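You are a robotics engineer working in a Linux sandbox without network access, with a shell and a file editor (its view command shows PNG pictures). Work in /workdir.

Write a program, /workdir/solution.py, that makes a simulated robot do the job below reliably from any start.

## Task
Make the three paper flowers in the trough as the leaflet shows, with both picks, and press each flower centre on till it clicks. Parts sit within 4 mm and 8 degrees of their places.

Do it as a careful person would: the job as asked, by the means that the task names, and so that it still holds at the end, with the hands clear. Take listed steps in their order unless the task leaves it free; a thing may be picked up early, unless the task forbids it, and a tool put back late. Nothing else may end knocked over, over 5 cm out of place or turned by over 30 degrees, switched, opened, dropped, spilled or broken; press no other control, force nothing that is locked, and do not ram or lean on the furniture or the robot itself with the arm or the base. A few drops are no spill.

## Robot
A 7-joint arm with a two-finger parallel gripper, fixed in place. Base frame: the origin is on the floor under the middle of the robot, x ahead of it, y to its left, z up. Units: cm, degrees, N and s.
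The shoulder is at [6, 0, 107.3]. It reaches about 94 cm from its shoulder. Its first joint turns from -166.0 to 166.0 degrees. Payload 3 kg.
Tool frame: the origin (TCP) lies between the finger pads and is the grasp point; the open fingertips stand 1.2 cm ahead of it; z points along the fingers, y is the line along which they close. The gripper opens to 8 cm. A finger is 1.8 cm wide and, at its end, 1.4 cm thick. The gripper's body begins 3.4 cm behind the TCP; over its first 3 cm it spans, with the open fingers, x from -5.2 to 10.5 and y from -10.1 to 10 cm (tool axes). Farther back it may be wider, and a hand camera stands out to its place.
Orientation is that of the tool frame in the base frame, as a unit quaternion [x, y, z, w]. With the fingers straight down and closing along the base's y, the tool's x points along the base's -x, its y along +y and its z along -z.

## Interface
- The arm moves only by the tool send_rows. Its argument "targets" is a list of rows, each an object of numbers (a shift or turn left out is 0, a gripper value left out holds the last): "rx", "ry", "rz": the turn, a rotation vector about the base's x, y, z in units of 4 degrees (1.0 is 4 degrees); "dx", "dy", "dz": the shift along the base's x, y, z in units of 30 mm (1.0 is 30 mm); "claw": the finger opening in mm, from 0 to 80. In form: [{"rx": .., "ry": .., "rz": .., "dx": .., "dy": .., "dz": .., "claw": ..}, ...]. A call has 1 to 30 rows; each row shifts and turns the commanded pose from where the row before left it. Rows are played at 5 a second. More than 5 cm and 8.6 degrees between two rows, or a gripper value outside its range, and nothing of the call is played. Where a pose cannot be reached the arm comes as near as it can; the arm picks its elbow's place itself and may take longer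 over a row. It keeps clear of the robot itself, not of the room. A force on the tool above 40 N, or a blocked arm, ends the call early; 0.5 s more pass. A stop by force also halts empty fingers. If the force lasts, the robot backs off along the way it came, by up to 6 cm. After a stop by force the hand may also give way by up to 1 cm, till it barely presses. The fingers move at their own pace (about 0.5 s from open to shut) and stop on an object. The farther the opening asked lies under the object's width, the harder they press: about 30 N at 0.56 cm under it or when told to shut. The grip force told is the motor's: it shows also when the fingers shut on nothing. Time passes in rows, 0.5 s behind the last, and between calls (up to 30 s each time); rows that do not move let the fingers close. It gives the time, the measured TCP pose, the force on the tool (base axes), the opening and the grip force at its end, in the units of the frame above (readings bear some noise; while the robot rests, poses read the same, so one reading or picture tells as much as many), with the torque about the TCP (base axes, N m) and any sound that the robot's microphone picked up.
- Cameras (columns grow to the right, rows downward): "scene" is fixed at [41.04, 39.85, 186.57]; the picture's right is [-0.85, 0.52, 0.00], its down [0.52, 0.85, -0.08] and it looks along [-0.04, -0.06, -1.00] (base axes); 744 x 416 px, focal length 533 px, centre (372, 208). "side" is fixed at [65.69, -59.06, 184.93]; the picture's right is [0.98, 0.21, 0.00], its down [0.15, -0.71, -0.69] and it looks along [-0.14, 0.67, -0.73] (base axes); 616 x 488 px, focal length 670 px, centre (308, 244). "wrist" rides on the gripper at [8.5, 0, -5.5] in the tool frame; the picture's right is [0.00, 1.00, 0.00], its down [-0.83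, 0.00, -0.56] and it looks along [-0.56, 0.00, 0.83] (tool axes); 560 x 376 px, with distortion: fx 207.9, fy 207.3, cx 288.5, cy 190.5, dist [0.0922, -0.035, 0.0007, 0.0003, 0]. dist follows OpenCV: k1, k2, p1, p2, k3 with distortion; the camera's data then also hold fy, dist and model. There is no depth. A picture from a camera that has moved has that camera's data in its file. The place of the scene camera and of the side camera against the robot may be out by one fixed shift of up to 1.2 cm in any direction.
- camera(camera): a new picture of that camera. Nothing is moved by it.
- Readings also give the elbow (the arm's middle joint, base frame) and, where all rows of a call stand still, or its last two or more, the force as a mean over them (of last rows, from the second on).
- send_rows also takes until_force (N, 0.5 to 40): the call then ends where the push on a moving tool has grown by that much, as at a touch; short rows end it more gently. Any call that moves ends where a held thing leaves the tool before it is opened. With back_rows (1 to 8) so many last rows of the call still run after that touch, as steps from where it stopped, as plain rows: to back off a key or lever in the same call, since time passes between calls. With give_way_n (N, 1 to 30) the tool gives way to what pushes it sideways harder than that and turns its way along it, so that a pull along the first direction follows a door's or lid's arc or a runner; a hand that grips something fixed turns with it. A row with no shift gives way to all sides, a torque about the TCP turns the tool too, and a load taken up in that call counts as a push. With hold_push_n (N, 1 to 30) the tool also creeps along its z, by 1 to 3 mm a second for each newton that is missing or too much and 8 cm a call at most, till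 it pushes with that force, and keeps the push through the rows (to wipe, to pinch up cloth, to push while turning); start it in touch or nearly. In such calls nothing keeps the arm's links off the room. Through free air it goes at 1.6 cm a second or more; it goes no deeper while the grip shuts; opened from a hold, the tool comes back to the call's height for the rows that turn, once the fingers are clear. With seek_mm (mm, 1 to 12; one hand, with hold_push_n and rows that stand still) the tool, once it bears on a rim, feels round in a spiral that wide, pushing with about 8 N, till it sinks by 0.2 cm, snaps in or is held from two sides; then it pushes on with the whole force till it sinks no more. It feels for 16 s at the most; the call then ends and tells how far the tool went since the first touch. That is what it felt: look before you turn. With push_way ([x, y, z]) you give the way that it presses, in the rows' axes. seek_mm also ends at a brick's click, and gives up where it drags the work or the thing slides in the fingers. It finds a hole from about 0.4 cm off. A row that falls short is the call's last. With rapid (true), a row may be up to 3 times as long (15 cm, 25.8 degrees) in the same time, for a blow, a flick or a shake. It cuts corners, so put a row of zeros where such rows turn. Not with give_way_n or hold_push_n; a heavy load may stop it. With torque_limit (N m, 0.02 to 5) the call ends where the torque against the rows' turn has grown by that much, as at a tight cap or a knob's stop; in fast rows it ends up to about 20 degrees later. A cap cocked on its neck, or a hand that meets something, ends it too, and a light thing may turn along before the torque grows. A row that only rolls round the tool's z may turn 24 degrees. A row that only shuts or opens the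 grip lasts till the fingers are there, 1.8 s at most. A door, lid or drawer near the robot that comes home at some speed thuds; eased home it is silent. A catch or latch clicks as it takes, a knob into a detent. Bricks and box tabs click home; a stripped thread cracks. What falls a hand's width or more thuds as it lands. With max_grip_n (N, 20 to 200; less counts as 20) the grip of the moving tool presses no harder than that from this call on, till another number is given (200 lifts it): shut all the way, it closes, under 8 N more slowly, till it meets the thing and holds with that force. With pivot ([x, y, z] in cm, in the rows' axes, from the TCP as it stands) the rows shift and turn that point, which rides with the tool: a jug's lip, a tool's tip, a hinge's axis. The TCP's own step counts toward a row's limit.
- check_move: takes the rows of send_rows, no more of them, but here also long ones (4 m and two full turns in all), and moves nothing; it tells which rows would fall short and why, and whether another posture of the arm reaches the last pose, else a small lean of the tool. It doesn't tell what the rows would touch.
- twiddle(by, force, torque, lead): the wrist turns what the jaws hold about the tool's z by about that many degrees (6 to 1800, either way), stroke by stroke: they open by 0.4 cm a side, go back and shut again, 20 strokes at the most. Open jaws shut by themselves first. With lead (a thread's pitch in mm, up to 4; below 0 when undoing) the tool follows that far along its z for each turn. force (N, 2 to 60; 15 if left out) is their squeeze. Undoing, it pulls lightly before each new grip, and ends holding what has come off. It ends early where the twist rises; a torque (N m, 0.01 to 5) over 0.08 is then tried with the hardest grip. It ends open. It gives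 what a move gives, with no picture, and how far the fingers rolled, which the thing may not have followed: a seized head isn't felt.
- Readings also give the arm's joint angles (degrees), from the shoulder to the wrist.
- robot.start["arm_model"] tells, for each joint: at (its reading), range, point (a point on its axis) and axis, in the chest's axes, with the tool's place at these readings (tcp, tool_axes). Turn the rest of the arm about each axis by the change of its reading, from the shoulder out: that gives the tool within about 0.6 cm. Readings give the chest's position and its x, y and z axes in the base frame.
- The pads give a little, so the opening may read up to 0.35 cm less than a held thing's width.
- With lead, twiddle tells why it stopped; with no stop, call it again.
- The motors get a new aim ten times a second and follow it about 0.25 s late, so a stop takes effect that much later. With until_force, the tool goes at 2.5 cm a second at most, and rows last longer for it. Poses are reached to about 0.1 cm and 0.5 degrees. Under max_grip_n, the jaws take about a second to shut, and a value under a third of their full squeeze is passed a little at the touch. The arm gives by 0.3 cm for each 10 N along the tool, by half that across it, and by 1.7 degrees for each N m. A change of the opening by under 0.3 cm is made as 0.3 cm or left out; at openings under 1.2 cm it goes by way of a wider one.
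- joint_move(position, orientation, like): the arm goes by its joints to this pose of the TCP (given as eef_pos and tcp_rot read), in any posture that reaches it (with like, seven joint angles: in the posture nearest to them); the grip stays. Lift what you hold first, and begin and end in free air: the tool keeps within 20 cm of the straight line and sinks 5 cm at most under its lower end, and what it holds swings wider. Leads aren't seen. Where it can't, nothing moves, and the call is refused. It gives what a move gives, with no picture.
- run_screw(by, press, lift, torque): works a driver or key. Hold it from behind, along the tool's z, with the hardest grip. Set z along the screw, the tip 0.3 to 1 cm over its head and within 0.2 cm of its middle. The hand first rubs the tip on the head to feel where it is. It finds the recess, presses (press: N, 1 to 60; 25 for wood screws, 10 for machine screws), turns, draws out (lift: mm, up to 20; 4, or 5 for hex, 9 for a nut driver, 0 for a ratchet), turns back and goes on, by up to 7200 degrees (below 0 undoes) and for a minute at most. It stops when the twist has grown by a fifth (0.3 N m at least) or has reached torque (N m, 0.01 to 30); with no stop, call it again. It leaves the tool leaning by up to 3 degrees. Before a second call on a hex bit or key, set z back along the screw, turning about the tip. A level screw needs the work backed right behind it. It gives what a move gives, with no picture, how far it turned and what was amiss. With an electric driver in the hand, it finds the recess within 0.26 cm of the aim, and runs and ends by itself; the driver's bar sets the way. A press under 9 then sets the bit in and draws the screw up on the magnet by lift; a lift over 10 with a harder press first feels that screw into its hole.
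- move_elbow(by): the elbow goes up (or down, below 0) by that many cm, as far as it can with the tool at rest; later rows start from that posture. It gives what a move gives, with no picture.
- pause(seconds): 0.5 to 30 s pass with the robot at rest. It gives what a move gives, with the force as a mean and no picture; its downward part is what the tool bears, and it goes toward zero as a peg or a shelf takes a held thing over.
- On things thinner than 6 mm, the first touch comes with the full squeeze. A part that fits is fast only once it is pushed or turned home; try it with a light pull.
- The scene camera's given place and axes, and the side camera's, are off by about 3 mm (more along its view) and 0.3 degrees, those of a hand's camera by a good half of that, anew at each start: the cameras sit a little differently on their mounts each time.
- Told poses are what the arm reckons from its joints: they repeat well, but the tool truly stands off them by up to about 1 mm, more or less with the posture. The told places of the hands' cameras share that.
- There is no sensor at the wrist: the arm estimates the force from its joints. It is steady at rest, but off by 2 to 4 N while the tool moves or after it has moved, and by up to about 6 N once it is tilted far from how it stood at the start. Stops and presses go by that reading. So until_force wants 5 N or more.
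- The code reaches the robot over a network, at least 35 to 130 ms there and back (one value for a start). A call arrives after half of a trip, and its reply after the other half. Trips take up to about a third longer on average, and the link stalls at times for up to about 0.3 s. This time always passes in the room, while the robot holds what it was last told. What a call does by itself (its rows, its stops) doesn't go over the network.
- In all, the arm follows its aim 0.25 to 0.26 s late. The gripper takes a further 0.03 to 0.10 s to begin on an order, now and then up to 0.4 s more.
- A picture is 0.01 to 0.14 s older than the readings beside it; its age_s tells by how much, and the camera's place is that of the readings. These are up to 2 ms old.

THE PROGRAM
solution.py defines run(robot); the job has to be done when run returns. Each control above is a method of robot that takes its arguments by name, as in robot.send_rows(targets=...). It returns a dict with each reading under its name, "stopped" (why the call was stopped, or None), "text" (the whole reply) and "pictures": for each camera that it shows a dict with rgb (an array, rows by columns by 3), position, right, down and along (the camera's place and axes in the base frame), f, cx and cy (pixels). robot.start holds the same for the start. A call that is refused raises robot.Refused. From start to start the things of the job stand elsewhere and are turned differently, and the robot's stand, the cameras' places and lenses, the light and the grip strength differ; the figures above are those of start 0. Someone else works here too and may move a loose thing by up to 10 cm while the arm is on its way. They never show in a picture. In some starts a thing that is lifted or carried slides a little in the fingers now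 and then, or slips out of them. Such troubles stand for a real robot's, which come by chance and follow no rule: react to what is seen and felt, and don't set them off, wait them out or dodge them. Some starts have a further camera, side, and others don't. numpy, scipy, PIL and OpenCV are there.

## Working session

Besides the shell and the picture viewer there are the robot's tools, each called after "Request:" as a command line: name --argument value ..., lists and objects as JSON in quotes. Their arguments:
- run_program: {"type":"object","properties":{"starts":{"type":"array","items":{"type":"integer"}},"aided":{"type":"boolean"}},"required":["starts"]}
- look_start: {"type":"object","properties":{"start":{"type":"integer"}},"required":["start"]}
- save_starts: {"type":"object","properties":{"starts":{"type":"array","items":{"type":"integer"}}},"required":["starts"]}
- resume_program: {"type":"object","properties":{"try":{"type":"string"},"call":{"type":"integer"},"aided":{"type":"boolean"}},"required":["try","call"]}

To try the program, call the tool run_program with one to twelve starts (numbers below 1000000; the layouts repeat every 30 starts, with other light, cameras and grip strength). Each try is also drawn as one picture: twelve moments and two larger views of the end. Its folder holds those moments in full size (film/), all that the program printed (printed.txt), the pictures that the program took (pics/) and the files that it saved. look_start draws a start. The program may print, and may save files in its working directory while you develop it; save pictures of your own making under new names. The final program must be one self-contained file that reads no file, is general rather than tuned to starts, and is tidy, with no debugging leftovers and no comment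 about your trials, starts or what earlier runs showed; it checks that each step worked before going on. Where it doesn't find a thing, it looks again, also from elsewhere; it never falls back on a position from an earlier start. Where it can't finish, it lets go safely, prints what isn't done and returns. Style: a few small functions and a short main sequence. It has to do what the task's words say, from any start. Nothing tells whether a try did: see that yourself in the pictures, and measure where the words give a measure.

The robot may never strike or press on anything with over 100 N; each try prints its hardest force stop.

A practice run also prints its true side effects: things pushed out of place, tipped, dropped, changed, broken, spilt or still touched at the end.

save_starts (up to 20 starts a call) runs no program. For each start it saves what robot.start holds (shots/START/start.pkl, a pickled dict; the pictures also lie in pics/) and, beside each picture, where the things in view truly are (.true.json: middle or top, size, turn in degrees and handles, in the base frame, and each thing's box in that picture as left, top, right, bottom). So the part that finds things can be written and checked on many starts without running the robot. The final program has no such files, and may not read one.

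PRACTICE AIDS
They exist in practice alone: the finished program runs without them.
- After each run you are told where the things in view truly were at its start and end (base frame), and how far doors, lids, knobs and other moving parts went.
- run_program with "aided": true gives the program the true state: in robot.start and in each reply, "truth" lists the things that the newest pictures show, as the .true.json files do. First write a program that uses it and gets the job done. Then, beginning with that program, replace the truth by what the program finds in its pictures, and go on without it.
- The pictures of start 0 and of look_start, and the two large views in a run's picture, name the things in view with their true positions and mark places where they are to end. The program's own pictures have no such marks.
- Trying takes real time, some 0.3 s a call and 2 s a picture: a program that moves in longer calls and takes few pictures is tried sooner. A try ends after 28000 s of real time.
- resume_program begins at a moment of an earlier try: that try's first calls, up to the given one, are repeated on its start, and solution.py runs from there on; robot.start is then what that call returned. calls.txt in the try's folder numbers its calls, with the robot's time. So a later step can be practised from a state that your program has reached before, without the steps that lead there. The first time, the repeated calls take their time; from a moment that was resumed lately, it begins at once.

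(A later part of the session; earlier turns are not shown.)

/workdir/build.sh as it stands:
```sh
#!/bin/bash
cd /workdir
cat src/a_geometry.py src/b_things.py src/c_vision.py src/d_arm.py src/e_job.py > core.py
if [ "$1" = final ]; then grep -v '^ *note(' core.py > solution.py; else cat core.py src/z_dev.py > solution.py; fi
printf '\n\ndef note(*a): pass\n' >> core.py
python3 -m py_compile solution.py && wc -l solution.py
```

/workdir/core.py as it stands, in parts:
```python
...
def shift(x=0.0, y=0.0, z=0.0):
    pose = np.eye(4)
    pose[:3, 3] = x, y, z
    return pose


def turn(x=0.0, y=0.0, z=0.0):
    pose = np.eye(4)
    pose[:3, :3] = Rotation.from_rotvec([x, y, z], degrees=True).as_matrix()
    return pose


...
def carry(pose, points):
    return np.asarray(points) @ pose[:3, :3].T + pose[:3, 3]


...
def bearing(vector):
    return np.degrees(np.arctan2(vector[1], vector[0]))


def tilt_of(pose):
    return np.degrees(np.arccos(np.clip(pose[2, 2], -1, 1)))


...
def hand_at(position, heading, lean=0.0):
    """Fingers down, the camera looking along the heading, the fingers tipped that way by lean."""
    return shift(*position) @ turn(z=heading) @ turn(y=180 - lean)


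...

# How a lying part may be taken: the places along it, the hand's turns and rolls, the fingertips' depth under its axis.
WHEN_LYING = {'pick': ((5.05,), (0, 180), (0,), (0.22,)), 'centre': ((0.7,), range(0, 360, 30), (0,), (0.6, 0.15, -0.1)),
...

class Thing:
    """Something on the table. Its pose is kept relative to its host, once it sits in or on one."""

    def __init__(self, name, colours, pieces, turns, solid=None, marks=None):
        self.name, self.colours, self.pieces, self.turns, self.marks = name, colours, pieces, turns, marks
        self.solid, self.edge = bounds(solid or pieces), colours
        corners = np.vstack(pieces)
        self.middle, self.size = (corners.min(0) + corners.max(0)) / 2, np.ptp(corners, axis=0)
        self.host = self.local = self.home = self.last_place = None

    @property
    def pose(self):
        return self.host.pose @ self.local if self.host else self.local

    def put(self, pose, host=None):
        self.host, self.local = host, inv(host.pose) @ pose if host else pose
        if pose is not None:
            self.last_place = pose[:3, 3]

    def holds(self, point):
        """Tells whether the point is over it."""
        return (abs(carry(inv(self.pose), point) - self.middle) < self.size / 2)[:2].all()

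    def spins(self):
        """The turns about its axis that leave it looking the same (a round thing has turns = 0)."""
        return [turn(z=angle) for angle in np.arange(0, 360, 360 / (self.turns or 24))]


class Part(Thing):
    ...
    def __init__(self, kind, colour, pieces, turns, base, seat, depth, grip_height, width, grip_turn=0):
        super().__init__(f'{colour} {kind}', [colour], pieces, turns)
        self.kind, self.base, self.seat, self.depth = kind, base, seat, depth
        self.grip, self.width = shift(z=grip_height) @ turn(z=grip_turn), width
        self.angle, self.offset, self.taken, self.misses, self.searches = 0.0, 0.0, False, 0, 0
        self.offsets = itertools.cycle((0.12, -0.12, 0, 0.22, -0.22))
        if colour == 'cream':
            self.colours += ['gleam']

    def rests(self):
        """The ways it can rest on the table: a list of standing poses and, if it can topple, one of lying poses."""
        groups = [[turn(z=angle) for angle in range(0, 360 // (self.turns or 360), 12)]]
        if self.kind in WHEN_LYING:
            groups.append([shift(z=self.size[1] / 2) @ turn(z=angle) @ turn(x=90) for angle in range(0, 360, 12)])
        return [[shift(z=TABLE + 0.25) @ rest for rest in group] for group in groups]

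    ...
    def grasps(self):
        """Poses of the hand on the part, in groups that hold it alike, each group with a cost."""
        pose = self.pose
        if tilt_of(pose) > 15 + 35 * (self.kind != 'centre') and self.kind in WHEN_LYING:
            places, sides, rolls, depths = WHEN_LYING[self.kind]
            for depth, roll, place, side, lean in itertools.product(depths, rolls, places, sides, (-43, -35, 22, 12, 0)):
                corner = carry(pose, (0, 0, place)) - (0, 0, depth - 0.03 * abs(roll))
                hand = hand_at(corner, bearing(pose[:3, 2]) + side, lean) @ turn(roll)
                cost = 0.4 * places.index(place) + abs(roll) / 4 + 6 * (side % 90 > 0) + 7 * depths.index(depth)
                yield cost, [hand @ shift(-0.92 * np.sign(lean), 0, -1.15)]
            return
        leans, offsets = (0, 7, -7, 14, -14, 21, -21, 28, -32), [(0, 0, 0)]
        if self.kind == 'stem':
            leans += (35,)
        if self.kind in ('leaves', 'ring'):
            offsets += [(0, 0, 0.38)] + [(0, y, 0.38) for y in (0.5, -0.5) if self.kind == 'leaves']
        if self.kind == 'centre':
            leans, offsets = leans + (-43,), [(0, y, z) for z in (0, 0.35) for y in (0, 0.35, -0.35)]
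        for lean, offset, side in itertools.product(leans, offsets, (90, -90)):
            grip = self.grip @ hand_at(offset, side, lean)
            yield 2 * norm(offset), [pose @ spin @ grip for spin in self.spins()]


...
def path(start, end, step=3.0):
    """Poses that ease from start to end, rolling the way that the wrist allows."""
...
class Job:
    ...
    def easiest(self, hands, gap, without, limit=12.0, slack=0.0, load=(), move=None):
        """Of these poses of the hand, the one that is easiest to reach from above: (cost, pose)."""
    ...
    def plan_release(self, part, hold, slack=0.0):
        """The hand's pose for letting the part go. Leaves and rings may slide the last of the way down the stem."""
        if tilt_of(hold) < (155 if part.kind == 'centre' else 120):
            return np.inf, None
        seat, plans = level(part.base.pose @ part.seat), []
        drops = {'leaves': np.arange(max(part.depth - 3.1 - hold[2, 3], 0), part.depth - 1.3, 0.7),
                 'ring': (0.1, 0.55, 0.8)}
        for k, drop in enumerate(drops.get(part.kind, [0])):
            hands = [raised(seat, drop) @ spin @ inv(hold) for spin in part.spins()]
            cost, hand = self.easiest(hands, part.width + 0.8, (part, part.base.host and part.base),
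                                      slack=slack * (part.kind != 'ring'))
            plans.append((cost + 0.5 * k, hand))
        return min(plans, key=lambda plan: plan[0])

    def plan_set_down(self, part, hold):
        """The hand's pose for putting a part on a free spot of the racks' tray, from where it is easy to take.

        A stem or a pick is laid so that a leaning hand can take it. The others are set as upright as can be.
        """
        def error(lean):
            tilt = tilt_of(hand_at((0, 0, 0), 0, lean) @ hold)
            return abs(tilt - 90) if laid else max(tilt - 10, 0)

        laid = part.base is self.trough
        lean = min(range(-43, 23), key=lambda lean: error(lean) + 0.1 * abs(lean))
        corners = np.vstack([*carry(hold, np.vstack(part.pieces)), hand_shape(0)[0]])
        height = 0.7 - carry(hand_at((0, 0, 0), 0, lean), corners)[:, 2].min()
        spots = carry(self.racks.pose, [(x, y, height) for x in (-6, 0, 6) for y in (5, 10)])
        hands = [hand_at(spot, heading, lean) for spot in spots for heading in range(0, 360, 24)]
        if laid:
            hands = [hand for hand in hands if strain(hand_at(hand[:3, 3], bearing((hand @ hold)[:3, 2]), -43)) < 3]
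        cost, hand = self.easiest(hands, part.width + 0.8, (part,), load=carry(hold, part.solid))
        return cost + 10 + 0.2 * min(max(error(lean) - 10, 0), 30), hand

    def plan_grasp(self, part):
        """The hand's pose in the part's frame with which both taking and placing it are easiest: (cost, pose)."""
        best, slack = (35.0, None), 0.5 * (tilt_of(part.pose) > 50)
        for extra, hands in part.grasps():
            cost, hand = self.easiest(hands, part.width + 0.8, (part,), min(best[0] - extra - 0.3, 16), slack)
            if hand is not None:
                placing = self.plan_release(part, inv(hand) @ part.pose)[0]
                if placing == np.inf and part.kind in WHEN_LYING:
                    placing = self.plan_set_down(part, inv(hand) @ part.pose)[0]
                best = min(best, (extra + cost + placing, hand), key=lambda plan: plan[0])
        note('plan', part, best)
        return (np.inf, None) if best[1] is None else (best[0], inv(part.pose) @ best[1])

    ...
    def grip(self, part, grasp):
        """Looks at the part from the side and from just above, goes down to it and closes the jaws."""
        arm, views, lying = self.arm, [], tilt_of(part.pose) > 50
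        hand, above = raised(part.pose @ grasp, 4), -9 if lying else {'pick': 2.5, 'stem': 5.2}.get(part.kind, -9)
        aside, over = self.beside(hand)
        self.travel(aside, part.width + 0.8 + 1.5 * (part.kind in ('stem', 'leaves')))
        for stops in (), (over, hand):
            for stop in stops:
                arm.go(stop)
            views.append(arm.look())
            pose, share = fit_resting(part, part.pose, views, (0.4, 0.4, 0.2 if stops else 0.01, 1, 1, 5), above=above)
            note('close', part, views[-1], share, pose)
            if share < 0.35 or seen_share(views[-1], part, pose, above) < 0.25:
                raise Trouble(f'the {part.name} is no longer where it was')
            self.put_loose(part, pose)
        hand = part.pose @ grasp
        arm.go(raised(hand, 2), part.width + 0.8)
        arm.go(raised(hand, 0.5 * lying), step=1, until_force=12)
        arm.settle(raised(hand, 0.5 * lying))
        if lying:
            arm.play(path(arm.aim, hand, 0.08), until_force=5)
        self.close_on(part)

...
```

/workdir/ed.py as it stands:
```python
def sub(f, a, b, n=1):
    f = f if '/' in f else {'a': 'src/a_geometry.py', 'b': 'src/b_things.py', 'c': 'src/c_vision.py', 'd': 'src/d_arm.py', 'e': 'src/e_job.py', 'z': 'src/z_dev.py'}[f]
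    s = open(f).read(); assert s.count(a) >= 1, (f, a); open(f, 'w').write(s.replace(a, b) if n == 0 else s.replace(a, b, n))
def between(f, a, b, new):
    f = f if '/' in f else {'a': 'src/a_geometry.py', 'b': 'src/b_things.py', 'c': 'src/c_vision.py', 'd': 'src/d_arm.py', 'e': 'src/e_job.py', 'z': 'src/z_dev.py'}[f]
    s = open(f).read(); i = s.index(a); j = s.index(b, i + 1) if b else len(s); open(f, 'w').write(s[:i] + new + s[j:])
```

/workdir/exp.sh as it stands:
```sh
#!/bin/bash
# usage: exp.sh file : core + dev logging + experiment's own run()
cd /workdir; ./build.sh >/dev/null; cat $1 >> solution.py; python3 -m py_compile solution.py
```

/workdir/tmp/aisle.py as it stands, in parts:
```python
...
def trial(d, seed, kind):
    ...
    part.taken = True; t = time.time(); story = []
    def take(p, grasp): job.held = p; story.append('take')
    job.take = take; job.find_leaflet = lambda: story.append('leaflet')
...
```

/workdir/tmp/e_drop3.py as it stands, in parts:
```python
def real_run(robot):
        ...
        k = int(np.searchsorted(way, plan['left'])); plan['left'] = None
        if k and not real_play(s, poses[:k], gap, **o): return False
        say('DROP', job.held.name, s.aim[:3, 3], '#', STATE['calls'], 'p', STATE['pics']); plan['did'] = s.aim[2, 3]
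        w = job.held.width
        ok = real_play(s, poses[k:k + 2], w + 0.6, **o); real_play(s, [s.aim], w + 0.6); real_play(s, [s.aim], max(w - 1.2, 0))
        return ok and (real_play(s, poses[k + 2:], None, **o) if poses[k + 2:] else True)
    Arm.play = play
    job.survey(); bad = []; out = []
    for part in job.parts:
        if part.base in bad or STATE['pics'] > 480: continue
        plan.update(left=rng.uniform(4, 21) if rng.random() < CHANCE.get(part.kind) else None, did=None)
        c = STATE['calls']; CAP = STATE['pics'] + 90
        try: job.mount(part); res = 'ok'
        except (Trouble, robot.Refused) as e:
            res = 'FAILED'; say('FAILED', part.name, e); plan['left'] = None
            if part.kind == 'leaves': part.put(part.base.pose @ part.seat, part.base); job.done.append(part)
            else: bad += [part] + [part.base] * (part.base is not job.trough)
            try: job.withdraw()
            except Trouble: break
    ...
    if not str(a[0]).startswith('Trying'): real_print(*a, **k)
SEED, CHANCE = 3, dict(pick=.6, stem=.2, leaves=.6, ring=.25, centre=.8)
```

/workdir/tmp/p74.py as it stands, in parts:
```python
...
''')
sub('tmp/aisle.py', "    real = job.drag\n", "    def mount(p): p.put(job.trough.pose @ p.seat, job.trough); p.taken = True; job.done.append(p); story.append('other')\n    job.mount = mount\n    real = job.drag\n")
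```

View /workdir/tmp/v.png

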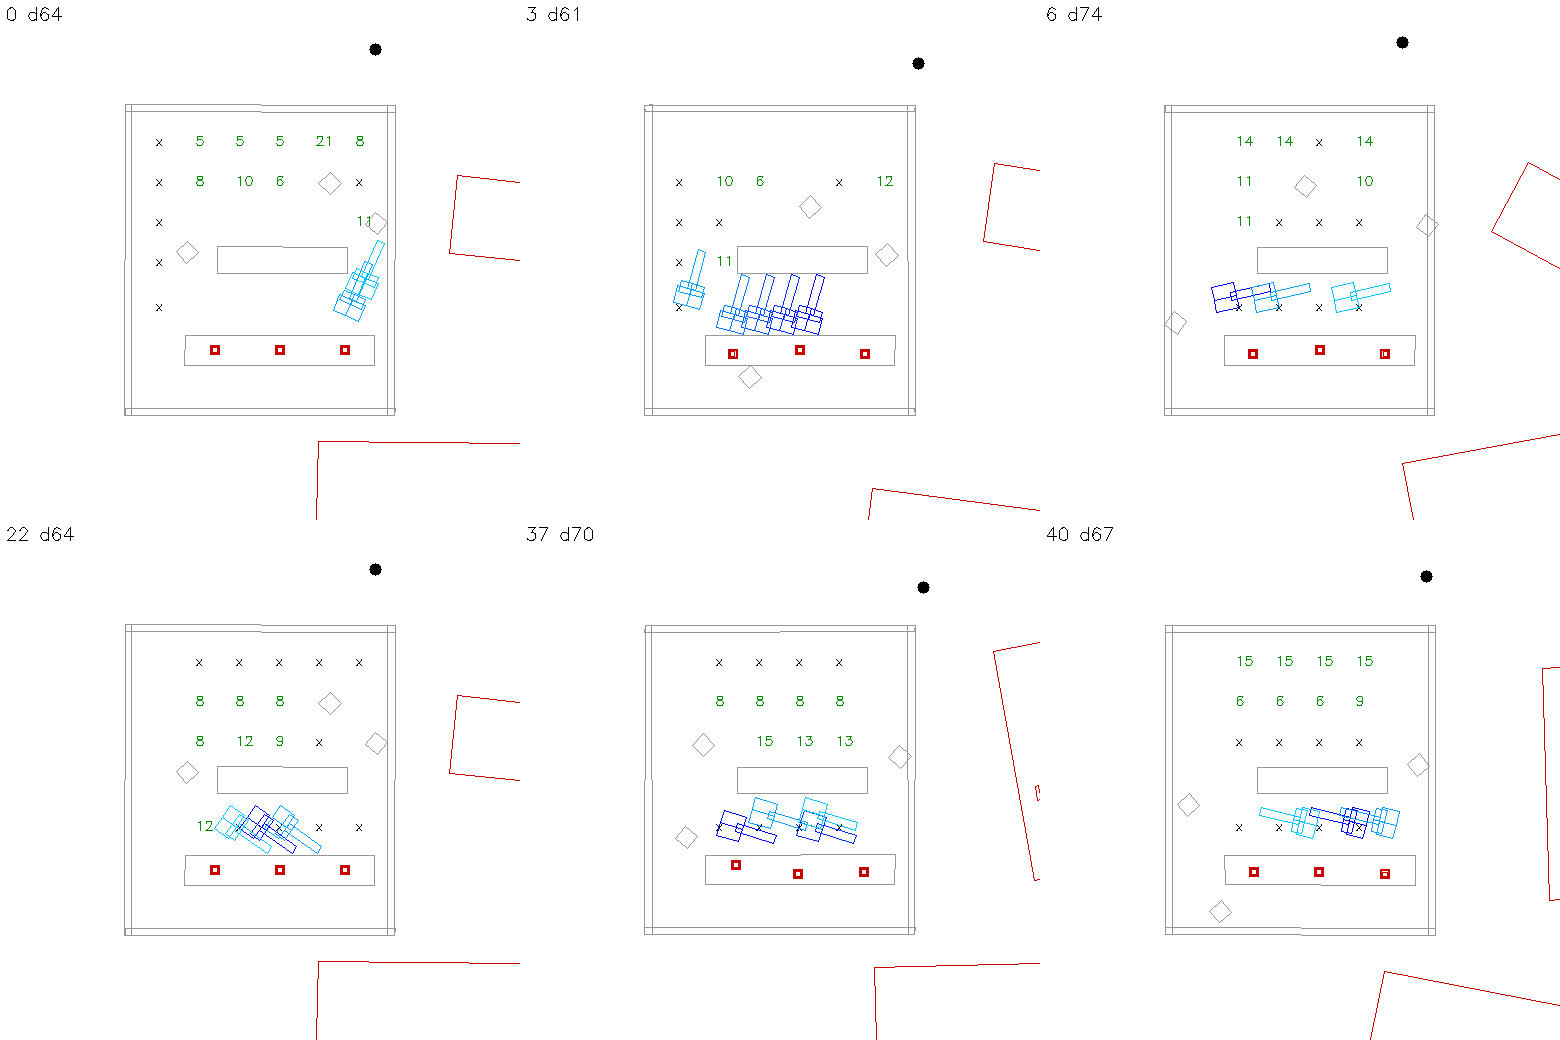

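```bash
cd /workdir && cat > tmp/p75.py <<'EOF'
import sys; sys.path.insert(0, '.')
from ed import *
between('b', '# How a lying part may be taken', '\n\nclass Thing', '''# How a lying part may be taken: the spots (place along it, the hand's turn, cost), the hand's rolls, and the
# fingertips' depths under its axis.
WHEN_LYING = {'pick': ([(5.05, 0, 0), (1.6, 0, 2), (2.86, 90, 3)], (0,), (0.22,)),
              'stem': ([(5.2, 0, 0), (6.5, 0, 0.4), (8.2, 0, 0.8), (1.5, 0, 1.2)], (0, 4, -4), (0.38,)),
              'centre': ([(0.7, side, 6 * (side % 90 > 0)) for side in range(0, 180, 30)], (0,), (0.6, 0.15, -0.1))}
''')
between('b', '            places, sides, rolls, depths = WHEN_LYING', '            return\n', '''            spots, rolls, depths = WHEN_LYING[self.kind]
            ways = itertools.product(depths, rolls, spots, (0, 180), (-43, -35, 22, 12, 0, -20))
            for depth, roll, (place, side, cost), flip, lean in ways:
                corner = carry(pose, (0, 0, place)) - (0, 0, depth - 0.03 * abs(roll))
                hand = hand_at(corner, bearing(pose[:3, 2]) + side + flip, lean) @ turn(roll)
                yield cost + abs(roll) / 4 + 7 * depths.index(depth), [hand @ shift(-0.92 * np.sign(lean), 0, -1.15)]
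''')
sub('b', "        self.grip, self.width = shift(z=grip_height) @ turn(z=grip_turn), width\n",
         "        self.grip, self.span, self.width = shift(z=grip_height) @ turn(z=grip_turn), width, width\n")
sub('b', '''    def rests(self):''', '''    def width_in(self, grasp):
        """How far apart the jaws stand in this grasp. A pick may also be held end to end, or by its shaft."""
        if self.kind == 'pick' and grasp[2, 3] < 4:
            return self.size[2] if abs(grasp[2, 1]) > 0.7 else 0.8
        return self.span

    def rests(self):''')
sub('e', "self.easiest(hands, part.width + 0.8, (part, part.base.host and part.base),", "self.easiest(hands, part.width_in(inv(hold)) + 0.8, (part, part.base.host and part.base),")
sub('e', "self.easiest(hands, part.width + 0.8, (part,), load=", "self.easiest(hands, part.width_in(inv(hold)) + 0.8, (part,), load=")
sub('e', "            cost, hand = self.easiest(hands, part.width + 0.8, (part,), min(best[0] - extra - 0.3, 16), slack)\n",
         "            gap = part.width_in(inv(part.pose) @ hands[0]) + 0.8\n            cost, hand = self.easiest(hands, gap, (part,), min(best[0] - extra - 0.3, 16), slack)\n")
sub('e', "        arm, views, lying = self.arm, [], tilt_of(part.pose) > 50\n", "        arm, views, lying, part.width = self.arm, [], tilt_of(part.pose) > 50, part.width_in(grasp)\n")
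sub('tmp/aisle.py', "story.append('take')", "story.append('take%.1f' % p.width_in(grasp) * 1 if p.width_in(grasp) != p.span else 'take')")
EOF
python3 tmp/p75.py && ./build.sh && OMP_NUM_THREADS=1 timeout 570 python3 tmp/aisle.py pick 66
```

```text
1594 solution.py
ok   066_start192 0 teal pick [ 9.72 -2.96] a67 ['drag3', 'take0.8'] 6s
ok   066_start193 1 red pick [-9.06 -0.7 ] a10 ['take0.8'] 0s
ok   066_start195 2 teal pick [ 9.95 -1.45] a66 ['drag3', 'take'] 6s
ok   066_start196 3 teal pick [ 3.25 -4.35] a74 ['take0.8'] 0s
ok   066_start198 5 teal pick [ 5.6  -4.79] a154 ['drag8', 'drag4', 'take'] 10s
ok   066_start199 6 red pick [-5.79 -3.39] a13 ['take5.7'] 0s
ok   066_start200 7 teal pick [ 4.22 -4.19] a92 ['take0.8'] 0s
ok   066_start201 8 teal pick [9.6  3.63] a82 ['take0.8'] 0s
ok   066_start202 9 red pick [-9.63  5.64] a92 ['take0.8'] 1s
ok   066_start203 10 teal pick [ 3.13 -3.34] a144 ['drag3', 'drag2', 'drag8', 'take5.7'] 11s
ok   077_start204 11 red pick [4.08 4.81] a100 ['take0.8'] 0s
ok   077_start206 13 teal pick [-6.36  3.69] a4 ['take5.7'] 0s
ok   077_start211 18 teal pick [8.4  6.36] a134 ['take0.8'] 0s
ok   077_start212 19 teal pick [9.92 1.51] a112 ['take5.7'] 0s
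ok   077_start217 20 teal pick [ 1.57 -4.94] a21 ['drag5', 'take5.7'] 6s
FAIL 066_start192 22 teal pick [ 1.12 -5.35] a145 ['drag2', 'drag5', 'drag5', 'drag5', 'drag5', 'drag5'] 12s
ok   066_start193 23 red pick [-1.15 -5.38] a1 ['take5.7'] 0s
ok   066_start198 27 red pick [1.61 3.85] a26 ['take5.7'] 0s
ok   066_start203 32 teal pick [ 7.72 -4.36] a41 ['take0.8'] 0s
ok   077_start204 33 teal pick [-0.22  3.79] a2 ['take0.8'] 0s
ok   077_start206 35 red pick [1.58 4.6 ] a71 ['take0.8'] 0s
ok   077_start207 36 red pick [-1.48 -3.59] a141 ['other', 'drag5', 'take0.8'] 4s
ok   077_start208 37 red pick [-3.23 -5.12] a163 ['other', 'drag5', 'take5.7'] 4s
ok   077_start211 40 teal pick [ 3.84 -3.83] a166 ['take5.7'] 0s
ok   077_start219 43 teal pick [-1.91  3.67] a1 ['take5.7'] 0s
ok   066_start192 44 teal pick [9.23 2.17] a149 ['drag2', 'take5.7'] 7s
ok   066_start195 46 teal pick [ 4.61 -3.92] a128 ['drag4', 'drag3', 'take0.8'] 6s
ok   066_start196 47 red pick [-7.14 -3.2 ] a162 ['take0.8'] 0s
ok   066_start197 48 red pick [0.89 3.37] a176 ['take5.7'] 0s
ok   066_start198 49 red pick [-8.05 -0.29] a130 ['take0.8'] 0s
ok   066_start199 50 teal pick [ 7.22 -4.66] a11 ['take5.7'] 0s
ok   066_start200 51 red pick [-2.79 -4.4 ] a20 ['other', 'take5.7'] 0s
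ok   066_start201 52 teal pick [-0.5   5.12] a113 ['take0.8'] 0s
ok   066_start202 53 teal pick [ 6.39 -2.87] a11 ['take5.7'] 0s
ok   077_start207 58 teal pick [ 3.63 -3.45] a180 ['take5.7'] 0s
ok   077_start209 60 red pick [-6.5   4.43] a79 ['take0.8'] 0s
ok   077_start210 61 red pick [ 2.77 -4.33] a89 ['take0.8'] 0s
ok   077_start211 62 red pick [-0.5   5.21] a122 ['take0.8'] 0s
FAIL 077_start217 64 teal pick [ 5.21 -5.88] a25 ['STUCK'] 1s
64 of 66
```

```bash
cd /workdir && python3 - <<'EOF'
s = open('tmp/e_drop3.py').read()
s = s.replace("    for part in job.parts:\n        if part.base in bad", "    for part in job.parts[:UPTO]:\n        if part in job.done or part.base in bad")
s = s.replace("rng.uniform(4, 21)", "rng.uniform(*WAY)").replace("CHANCE.get(part.kind)", "CHANCE.get(part.kind, 0)")
s = s.replace("SEED, CHANCE = 3, dict(pick=.6, stem=.2, leaves=.6, ring=.25, centre=.8)", "SEED, CHANCE, UPTO, WAY = 5, dict(pick=1), 2, (3.0, 7)")
open('tmp/e_drop6.py', 'w').write(s)
EOF
./exp.sh tmp/e_drop6.py; tail -3 solution.py
```

```text
def print(*a, **k):
    if not str(a[0]).startswith('Trying'): real_print(*a, **k)
SEED, CHANCE, UPTO, WAY = 5, dict(pick=1), 2, (3.0, 7)
```

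Request:
run_program --starts '[204,205,206,207,208,211]'

```text
start 204: the program ran to its end; ended at 220 s after 155 calls; force stops 0; side effects: none; picture: runs/078_start204/film.png
truly, at the start (base frame, cm): flower trough middle [60.8, 48.8, 77.4], turned -74.0 degrees; short stem middle [83.5, 31.4, 79.9], turned -42.0 degrees; leaf pair middle [37.6, 53.0, 76.7], turned -50.0 degrees; large petal ring middle [42.4, 71.9, 76.9], turned -40.0 degrees; small petal ring middle [43.1, 59.5, 76.8], turned -40.0 degrees; long stem middle [88.3, 27.0, 81.4], turned -42.0 degrees; leaf pair middle [31.1, 58.5, 76.7], turned -35.0 degrees; large petal ring middle [35.9, 77.4, 76.9], turned -40.0 degrees; small petal ring middle [36.6, 65.0, 76.8], turned -40.0 degrees; medium stem middle [78.7, 35.8, 80.6], turned -42.0 degrees; leaf pair middle [24.6, 64.0, 76.7], turned -20.0 degrees; large petal ring middle [49.0, 66.3, 76.9], turned -40.0 degrees; small petal ring middle [30.2, 70.5, 76.8], turned -40.0 degrees; heart pick middle [80.0, 22.4, 78.3], turned -42.0 degrees; butterfly pick middle [74.5, 27.4, 78.3], turned -42.0 degrees; flower centre middle [65.7, 17.2, 76.3], turned -179.0 degrees
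truly, at the end (base frame, cm): flower trough middle [60.8, 48.8, 77.4], turned -74.0 degrees; short stem middle [83.5, 31.4, 79.9], turned -42.0 degrees; leaf pair middle [37.6, 53.0, 76.7], turned -50.0 degrees; large petal ring middle [42.4, 71.9, 76.9], turned -40.0 degrees; small petal ring middle [43.1, 59.5, 76.8], turned -40.0 degrees; long stem middle [88.3, 27.0, 81.4], turned -42.0 degrees; leaf pair middle [31.1, 58.5, 76.7], turned -35.0 degrees; large petal ring middle [35.9, 77.4, 76.9], turned -40.0 degrees; small petal ring middle [36.6, 65.0, 76.8], turned -40.0 degrees; medium stem middle [78.7, 35.8, 80.6], turned -42.0 degrees; leaf pair middle [24.6, 64.0, 76.7], turned -20.0 degrees; large petal ring middle [49.0, 66.3, 76.9], turned -40.0 degrees; small petal ring middle [30.2, 70.5, 76.8], turned -40.0 degrees; heart pick middle [57.9, 51.8, 79.9], turned -74.0 degrees; butterfly pick middle [59.9, 44.6, 79.9], turned -74.0 degrees; flower centre middle [65.7, 17.2, 76.3], turned -179.0 degrees
red pick 85 ok 75; teal pick 83 ok 71
calls 155 pics 45 cpu 27 done 2

start 205: the program ran to its end; ended at 645 s after 413 calls; force stops 0; side effects: none; picture: runs/078_start205/film.png
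truly, at the start (base frame, cm): flower trough middle [60.5, 45.6, 77.4], turned 63.0 degrees; short stem middle [83.4, 28.5, 79.9], turned -46.0 degrees; leaf pair middle [39.8, 50.4, 76.7], turned -57.0 degrees; large petal ring middle [46.7, 68.6, 76.9], turned -47.0 degrees; small petal ring middle [46.0, 56.2, 76.8], turned -47.0 degrees; long stem middle [88.0, 23.9, 81.4], turned -46.0 degrees; leaf pair middle [34.0, 56.6, 76.7], turned -42.0 degrees; large petal ring middle [40.9, 74.8, 76.9], turned -47.0 degrees; small petal ring middle [40.2, 62.4, 76.8], turned -47.0 degrees; medium stem middle [78.9, 33.2, 80.6], turned -46.0 degrees; leaf pair middle [28.2, 62.7, 76.7], turned -27.0 degrees; large petal ring middle [52.6, 62.3, 76.9], turned -47.0 degrees; small petal ring middle [34.4, 68.5, 76.8], turned -47.0 degrees; heart pick middle [79.4, 19.7, 78.3], turned -46.0 degrees; butterfly pick middle [74.2, 25.1, 78.3], turned -46.0 degrees; flower centre middle [82.4, 15.2, 76.3], turned 178.0 degrees
truly, at the end (base frame, cm): flower trough middle [60.5, 45.6, 77.4], turned 63.0 degrees; short stem middle [83.9, 28.2, 79.9], turned -49.0 degrees; leaf pair middle [39.8, 50.4, 76.7], turned -57.0 degrees; large petal ring middle [46.7, 68.6, 76.9], turned -47.0 degrees; small petal ring middle [46.0, 56.2, 76.8], turned -47.0 degrees; long stem middle [88.4, 23.5, 81.4], turned -47.0 degrees; leaf pair middle [34.0, 56.6, 76.7], turned -42.0 degrees; large petal ring middle [40.9, 74.8, 76.9], turned -47.0 degrees; small petal ring middle [40.2, 62.4, 76.8], turned -47.0 degrees; medium stem middle [79.4, 32.8, 80.6], turned -47.0 degrees; leaf pair middle [28.2, 62.7, 76.7], turned -27.0 degrees; large petal ring middle [52.6, 62.3, 76.9],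 turned -47.0 degrees; small petal ring middle [34.4, 68.5, 76.8], turned -47.0 degrees; heart pick middle [60.7, 41.3, 79.9], turned 63.0 degrees; butterfly pick middle [71.8, 47.6, 75.1], turned -73.0 degrees; flower centre middle [82.7, 14.8, 76.3], turned 178.0 degrees
red pick 85 ok 69; teal pick 85 FAILED 335
calls 413 pics 105 cpu 107 done 1

start 206: the program ran to its end; ended at 772 s after 679 calls; force stops 0; side effects: none; picture: runs/078_start206/film.png
truly, at the start (base frame, cm): flower trough middle [59.1, 41.0, 77.4], turned -151.0 degrees; short stem middle [81.3, 27.7, 79.9], turned -47.0 degrees; leaf pair middle [33.3, 47.1, 76.7], turned -58.0 degrees; large petal ring middle [40.6, 65.1, 76.9], turned -48.0 degrees; small petal ring middle [39.6, 52.8, 76.8], turned -48.0 degrees; long stem middle [85.7, 22.9, 81.4], turned -47.0 degrees; leaf pair middle [27.6, 53.4, 76.7], turned -43.0 degrees; large petal ring middle [35.0, 71.4, 76.9], turned -48.0 degrees; small petal ring middle [33.9, 59.1, 76.8], turned -48.0 degrees; medium stem middle [76.9, 32.5, 80.6], turned -47.0 degrees; leaf pair middle [21.9, 59.8, 76.7], turned -28.0 degrees; large petal ring middle [46.4, 58.7, 76.9], turned -48.0 degrees; small petal ring middle [28.3, 65.4, 76.8], turned -48.0 degrees; heart pick middle [77.1, 19.0, 78.3], turned -47.0 degrees; butterfly pick middle [72.0, 24.5, 78.3], turned -47.0 degrees; flower centre middle [76.6, 10.6, 76.3], turned -112.0 degrees
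truly, at the end (base frame, cm): flower trough middle [59.1, 41.0, 77.4], turned -151.0 degrees; short stem middle [81.9, 28.0, 79.9], turned -48.0 degrees; leaf pair middle [33.3, 47.1, 76.7], turned -58.0 degrees; large petal ring middle [40.6, 65.1, 76.9], turned -48.0 degrees; small petal ring middle [39.6, 52.8, 76.8], turned -48.0 degrees; long stem middle [86.4, 23.2, 81.4], turned -48.0 degrees; leaf pair middle [27.6, 53.4, 76.7], turned -43.0 degrees; large petal ring middle [35.0, 71.4, 76.9], turned -48.0 degrees; small petal ring middle [33.9, 59.1, 76.8], turned -48.0 degrees; medium stem middle [77.5, 32.7, 80.6], turned -47.0 degrees; leaf pair middle [21.9, 59.8, 76.7], turned -28.0 degrees; large petal ring middle [46.4, 58.7, 76.9], turned -48.0 degrees; small petal ring middle [28.3, 65.4, 76.8], turned -48.0 degrees; heart pick middle [69.1, 10.9, 75.6], turned -173.0 degrees; butterfly pick middle [54.8, 40.8, 80.0], turned 29.0 degrees; flower centre middle [70.8, 17.8, 76.3], turned -117.0 degrees
red pick 85 FAILED 601; teal pick 85 ok 69
calls 679 pics 113 cpu 133 done 1

start 207: the program ran to its end; ended at 210 s after 146 calls; force stops 0; side effects: none; picture: runs/078_start207/film.png
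truly, at the start (base frame, cm): flower trough middle [52.9, 36.3, 77.4], turned 6.0 degrees; short stem middle [81.0, 21.8, 79.9], turned -43.0 degrees; leaf pair middle [31.8, 43.1, 76.7], turned -53.0 degrees; large petal ring middle [37.5, 61.6, 76.9], turned -43.0 degrees; small petal ring middle [37.6, 49.3, 76.8], turned -43.0 degrees; long stem middle [85.7, 17.3, 81.4], turned -43.0 degrees; leaf pair middle [25.6, 48.9, 76.7], turned -38.0 degrees; large petal ring middle [31.3, 67.4, 76.9], turned -43.0 degrees; small petal ring middle [31.4, 55.1, 76.8], turned -43.0 degrees; medium stem middle [76.3, 26.2, 80.6], turned -43.0 degrees; leaf pair middle [19.4, 54.7, 76.7], turned -23.0 degrees; large petal ring middle [43.8, 55.8, 76.9], turned -43.0 degrees; small petal ring middle [25.3, 60.8, 76.8], turned -43.0 degrees; heart pick middle [77.4, 12.8, 78.3], turned -43.0 degrees; butterfly pick middle [71.9, 18.0, 78.3], turned -43.0 degrees; flower centre middle [65.9, 6.4, 76.3], turned -88.0 degrees
truly, at the end (base frame, cm): flower trough middle [52.9, 36.3, 77.4], turned 6.0 degrees; short stem middle [81.0, 21.8, 79.9], turned -43.0 degrees; leaf pair middle [31.8, 43.1, 76.7], turned -53.0 degrees; large petal ring middle [37.5, 61.6, 76.9], turned -43.0 degrees; small petal ring middle [37.6, 49.3, 76.8], turned -43.0 degrees; long stem middle [85.7, 17.3, 81.4], turned -43.0 degrees; leaf pair middle [25.6, 48.9, 76.7], turned -38.0 degrees; large petal ring middle [31.3, 67.4, 76.9], turned -43.0 degrees; small petal ring middle [31.4, 55.1, 76.8], turned -43.0 degrees; medium stem middle [76.3, 26.2, 80.6], turned -43.0 degrees; leaf pair middle [19.4, 54.7, 76.7], turned -23.0 degrees; large petal ring middle [43.8, 55.8, 76.9], turned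 -43.0 degrees; small petal ring middle [25.3, 60.8, 76.8], turned -43.0 degrees; heart pick middle [49.5, 33.9, 79.9], turned 6.0 degrees; butterfly pick middle [56.9, 34.7, 79.9], turned 7.0 degrees; flower centre middle [65.9, 6.4, 76.3], turned -88.0 degrees
red pick 85 ok 68; teal pick 85 ok 69
calls 146 pics 40 cpu 24 done 2

start 208: the program ran to its end; ended at 844 s after 971 calls; force stops 0; side effects: none; picture: runs/078_start208/film.png
truly, at the start (base frame, cm): flower trough middle [56.7, 24.7, 77.4], turned 52.0 degrees; short stem middle [81.6, 13.0, 79.9], turned -49.0 degrees; leaf pair middle [36.1, 33.0, 76.7], turned -55.0 degrees; large petal ring middle [42.3, 51.4, 76.9], turned -45.0 degrees; small petal ring middle [42.1, 39.0, 76.8], turned -45.0 degrees; long stem middle [85.9, 8.1, 81.4], turned -49.0 degrees; leaf pair middle [30.0, 38.9, 76.7], turned -40.0 degrees; large petal ring middle [36.2, 57.4, 76.9], turned -45.0 degrees; small petal ring middle [36.0, 45.0, 76.8], turned -45.0 degrees; medium stem middle [77.3, 17.9, 80.6], turned -49.0 degrees; leaf pair middle [24.0, 44.9, 76.7], turned -25.0 degrees; large petal ring middle [48.4, 45.4, 76.9], turned -45.0 degrees; small petal ring middle [30.0, 50.9, 76.8], turned -45.0 degrees; heart pick middle [77.2, 4.4, 78.3], turned -49.0 degrees; butterfly pick middle [72.2, 10.0, 78.3], turned -49.0 degrees; flower centre middle [86.6, 2.4, 76.3], turned -65.0 degrees
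truly, at the end (base frame, cm): flower trough middle [56.7, 24.7, 77.4], turned 52.0 degrees; short stem middle [81.6, 12.9, 79.9], turned -49.0 degrees; leaf pair middle [36.1, 33.0, 76.7], turned -55.0 degrees; large petal ring middle [42.3, 51.4, 76.9], turned -45.0 degrees; small petal ring middle [42.1, 39.0, 76.8], turned -45.0 degrees; long stem middle [85.9, 8.1, 81.4], turned -49.0 degrees; leaf pair middle [30.0, 38.9, 76.7], turned -40.0 degrees; large petal ring middle [36.2, 57.4, 76.9], turned -45.0 degrees; small petal ring middle [36.0, 45.0, 76.8], turned -45.0 degrees; medium stem middle [77.3, 17.8, 80.6], turned -49.0 degrees; leaf pair middle [24.0, 44.9, 76.7], turned -25.0 degrees; large petal ring middle [48.4, 45.4, 76.9], turned -45.0 degrees; small petal ring middle [30.0, 50.9, 76.8], turned -45.0 degrees; heart pick middle [55.9, 20.6, 79.9], turned 52.0 degrees; butterfly pick middle [66.5, 22.8, 75.1], turned 142.0 degrees; flower centre middle [86.6, 2.4, 76.3], turned -65.0 degrees
red pick 85 ok 76; teal pick 85 FAILED 886
calls 971 pics 116 cpu 173 done 1

start 211: the program ran to its end; ended at 211 s after 148 calls; force stops 0; side effects: none; picture: runs/078_start211/film.png
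truly, at the start (base frame, cm): flower trough middle [48.9, 38.7, 77.4], turned -129.0 degrees; short stem middle [74.4, 27.8, 79.9], turned -41.0 degrees; leaf pair middle [25.1, 51.4, 76.7], turned -49.0 degrees; large petal ring middle [29.6, 70.3, 76.9], turned -39.0 degrees; small petal ring middle [30.5, 58.0, 76.8], turned -39.0 degrees; long stem middle [79.3, 23.5, 81.4], turned -41.0 degrees; leaf pair middle [18.5, 56.8, 76.7], turned -34.0 degrees; large petal ring middle [23.0, 75.7, 76.9], turned -39.0 degrees; small petal ring middle [23.9, 63.4, 76.8], turned -39.0 degrees; medium stem middle [69.6, 32.0, 80.6], turned -41.0 degrees; leaf pair middle [12.0, 62.1, 76.7], turned -19.0 degrees; large petal ring middle [36.3, 64.9, 76.9], turned -39.0 degrees; small petal ring middle [17.4, 68.7, 76.8], turned -39.0 degrees; heart pick middle [71.1, 18.7, 78.3], turned -41.0 degrees; butterfly pick middle [65.5, 23.6, 78.3], turned -41.0 degrees; flower centre middle [80.3, 14.2, 76.3], turned 88.0 degrees
truly, at the end (base frame, cm): flower trough middle [48.9, 38.7, 77.4], turned -129.0 degrees; short stem middle [74.4, 27.7, 79.9], turned -41.0 degrees; leaf pair middle [25.1, 51.4, 76.7], turned -49.0 degrees; large petal ring middle [29.6, 70.3, 76.9], turned -39.0 degrees; small petal ring middle [30.5, 58.0, 76.8], turned -39.0 degrees; long stem middle [79.3, 23.5, 81.4], turned -41.0 degrees; leaf pair middle [18.5, 56.8, 76.7], turned -34.0 degrees; large petal ring middle [23.0, 75.7, 76.9], turned -39.0 degrees; small petal ring middle [23.9, 63.4, 76.8], turned -39.0 degrees; medium stem middle [69.6, 32.0, 80.6], turned -41.0 degrees; leaf pair middle [12.0, 62.1, 76.7], turned -19.0 degrees; large petal ring middle [36.3, 64.9, 76.9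], turned -39.0 degrees; small petal ring middle [17.4, 68.7, 76.8], turned -39.0 degrees; heart pick middle [49.7, 42.8, 80.0], turned 51.0 degrees; butterfly pick middle [44.9, 37.0, 79.9], turned 51.0 degrees; flower centre middle [80.3, 14.2, 76.3], turned 88.0 degrees
red pick 83 ok 72; teal pick 85 ok 67
calls 148 pics 41 cpu 26 done 2
```

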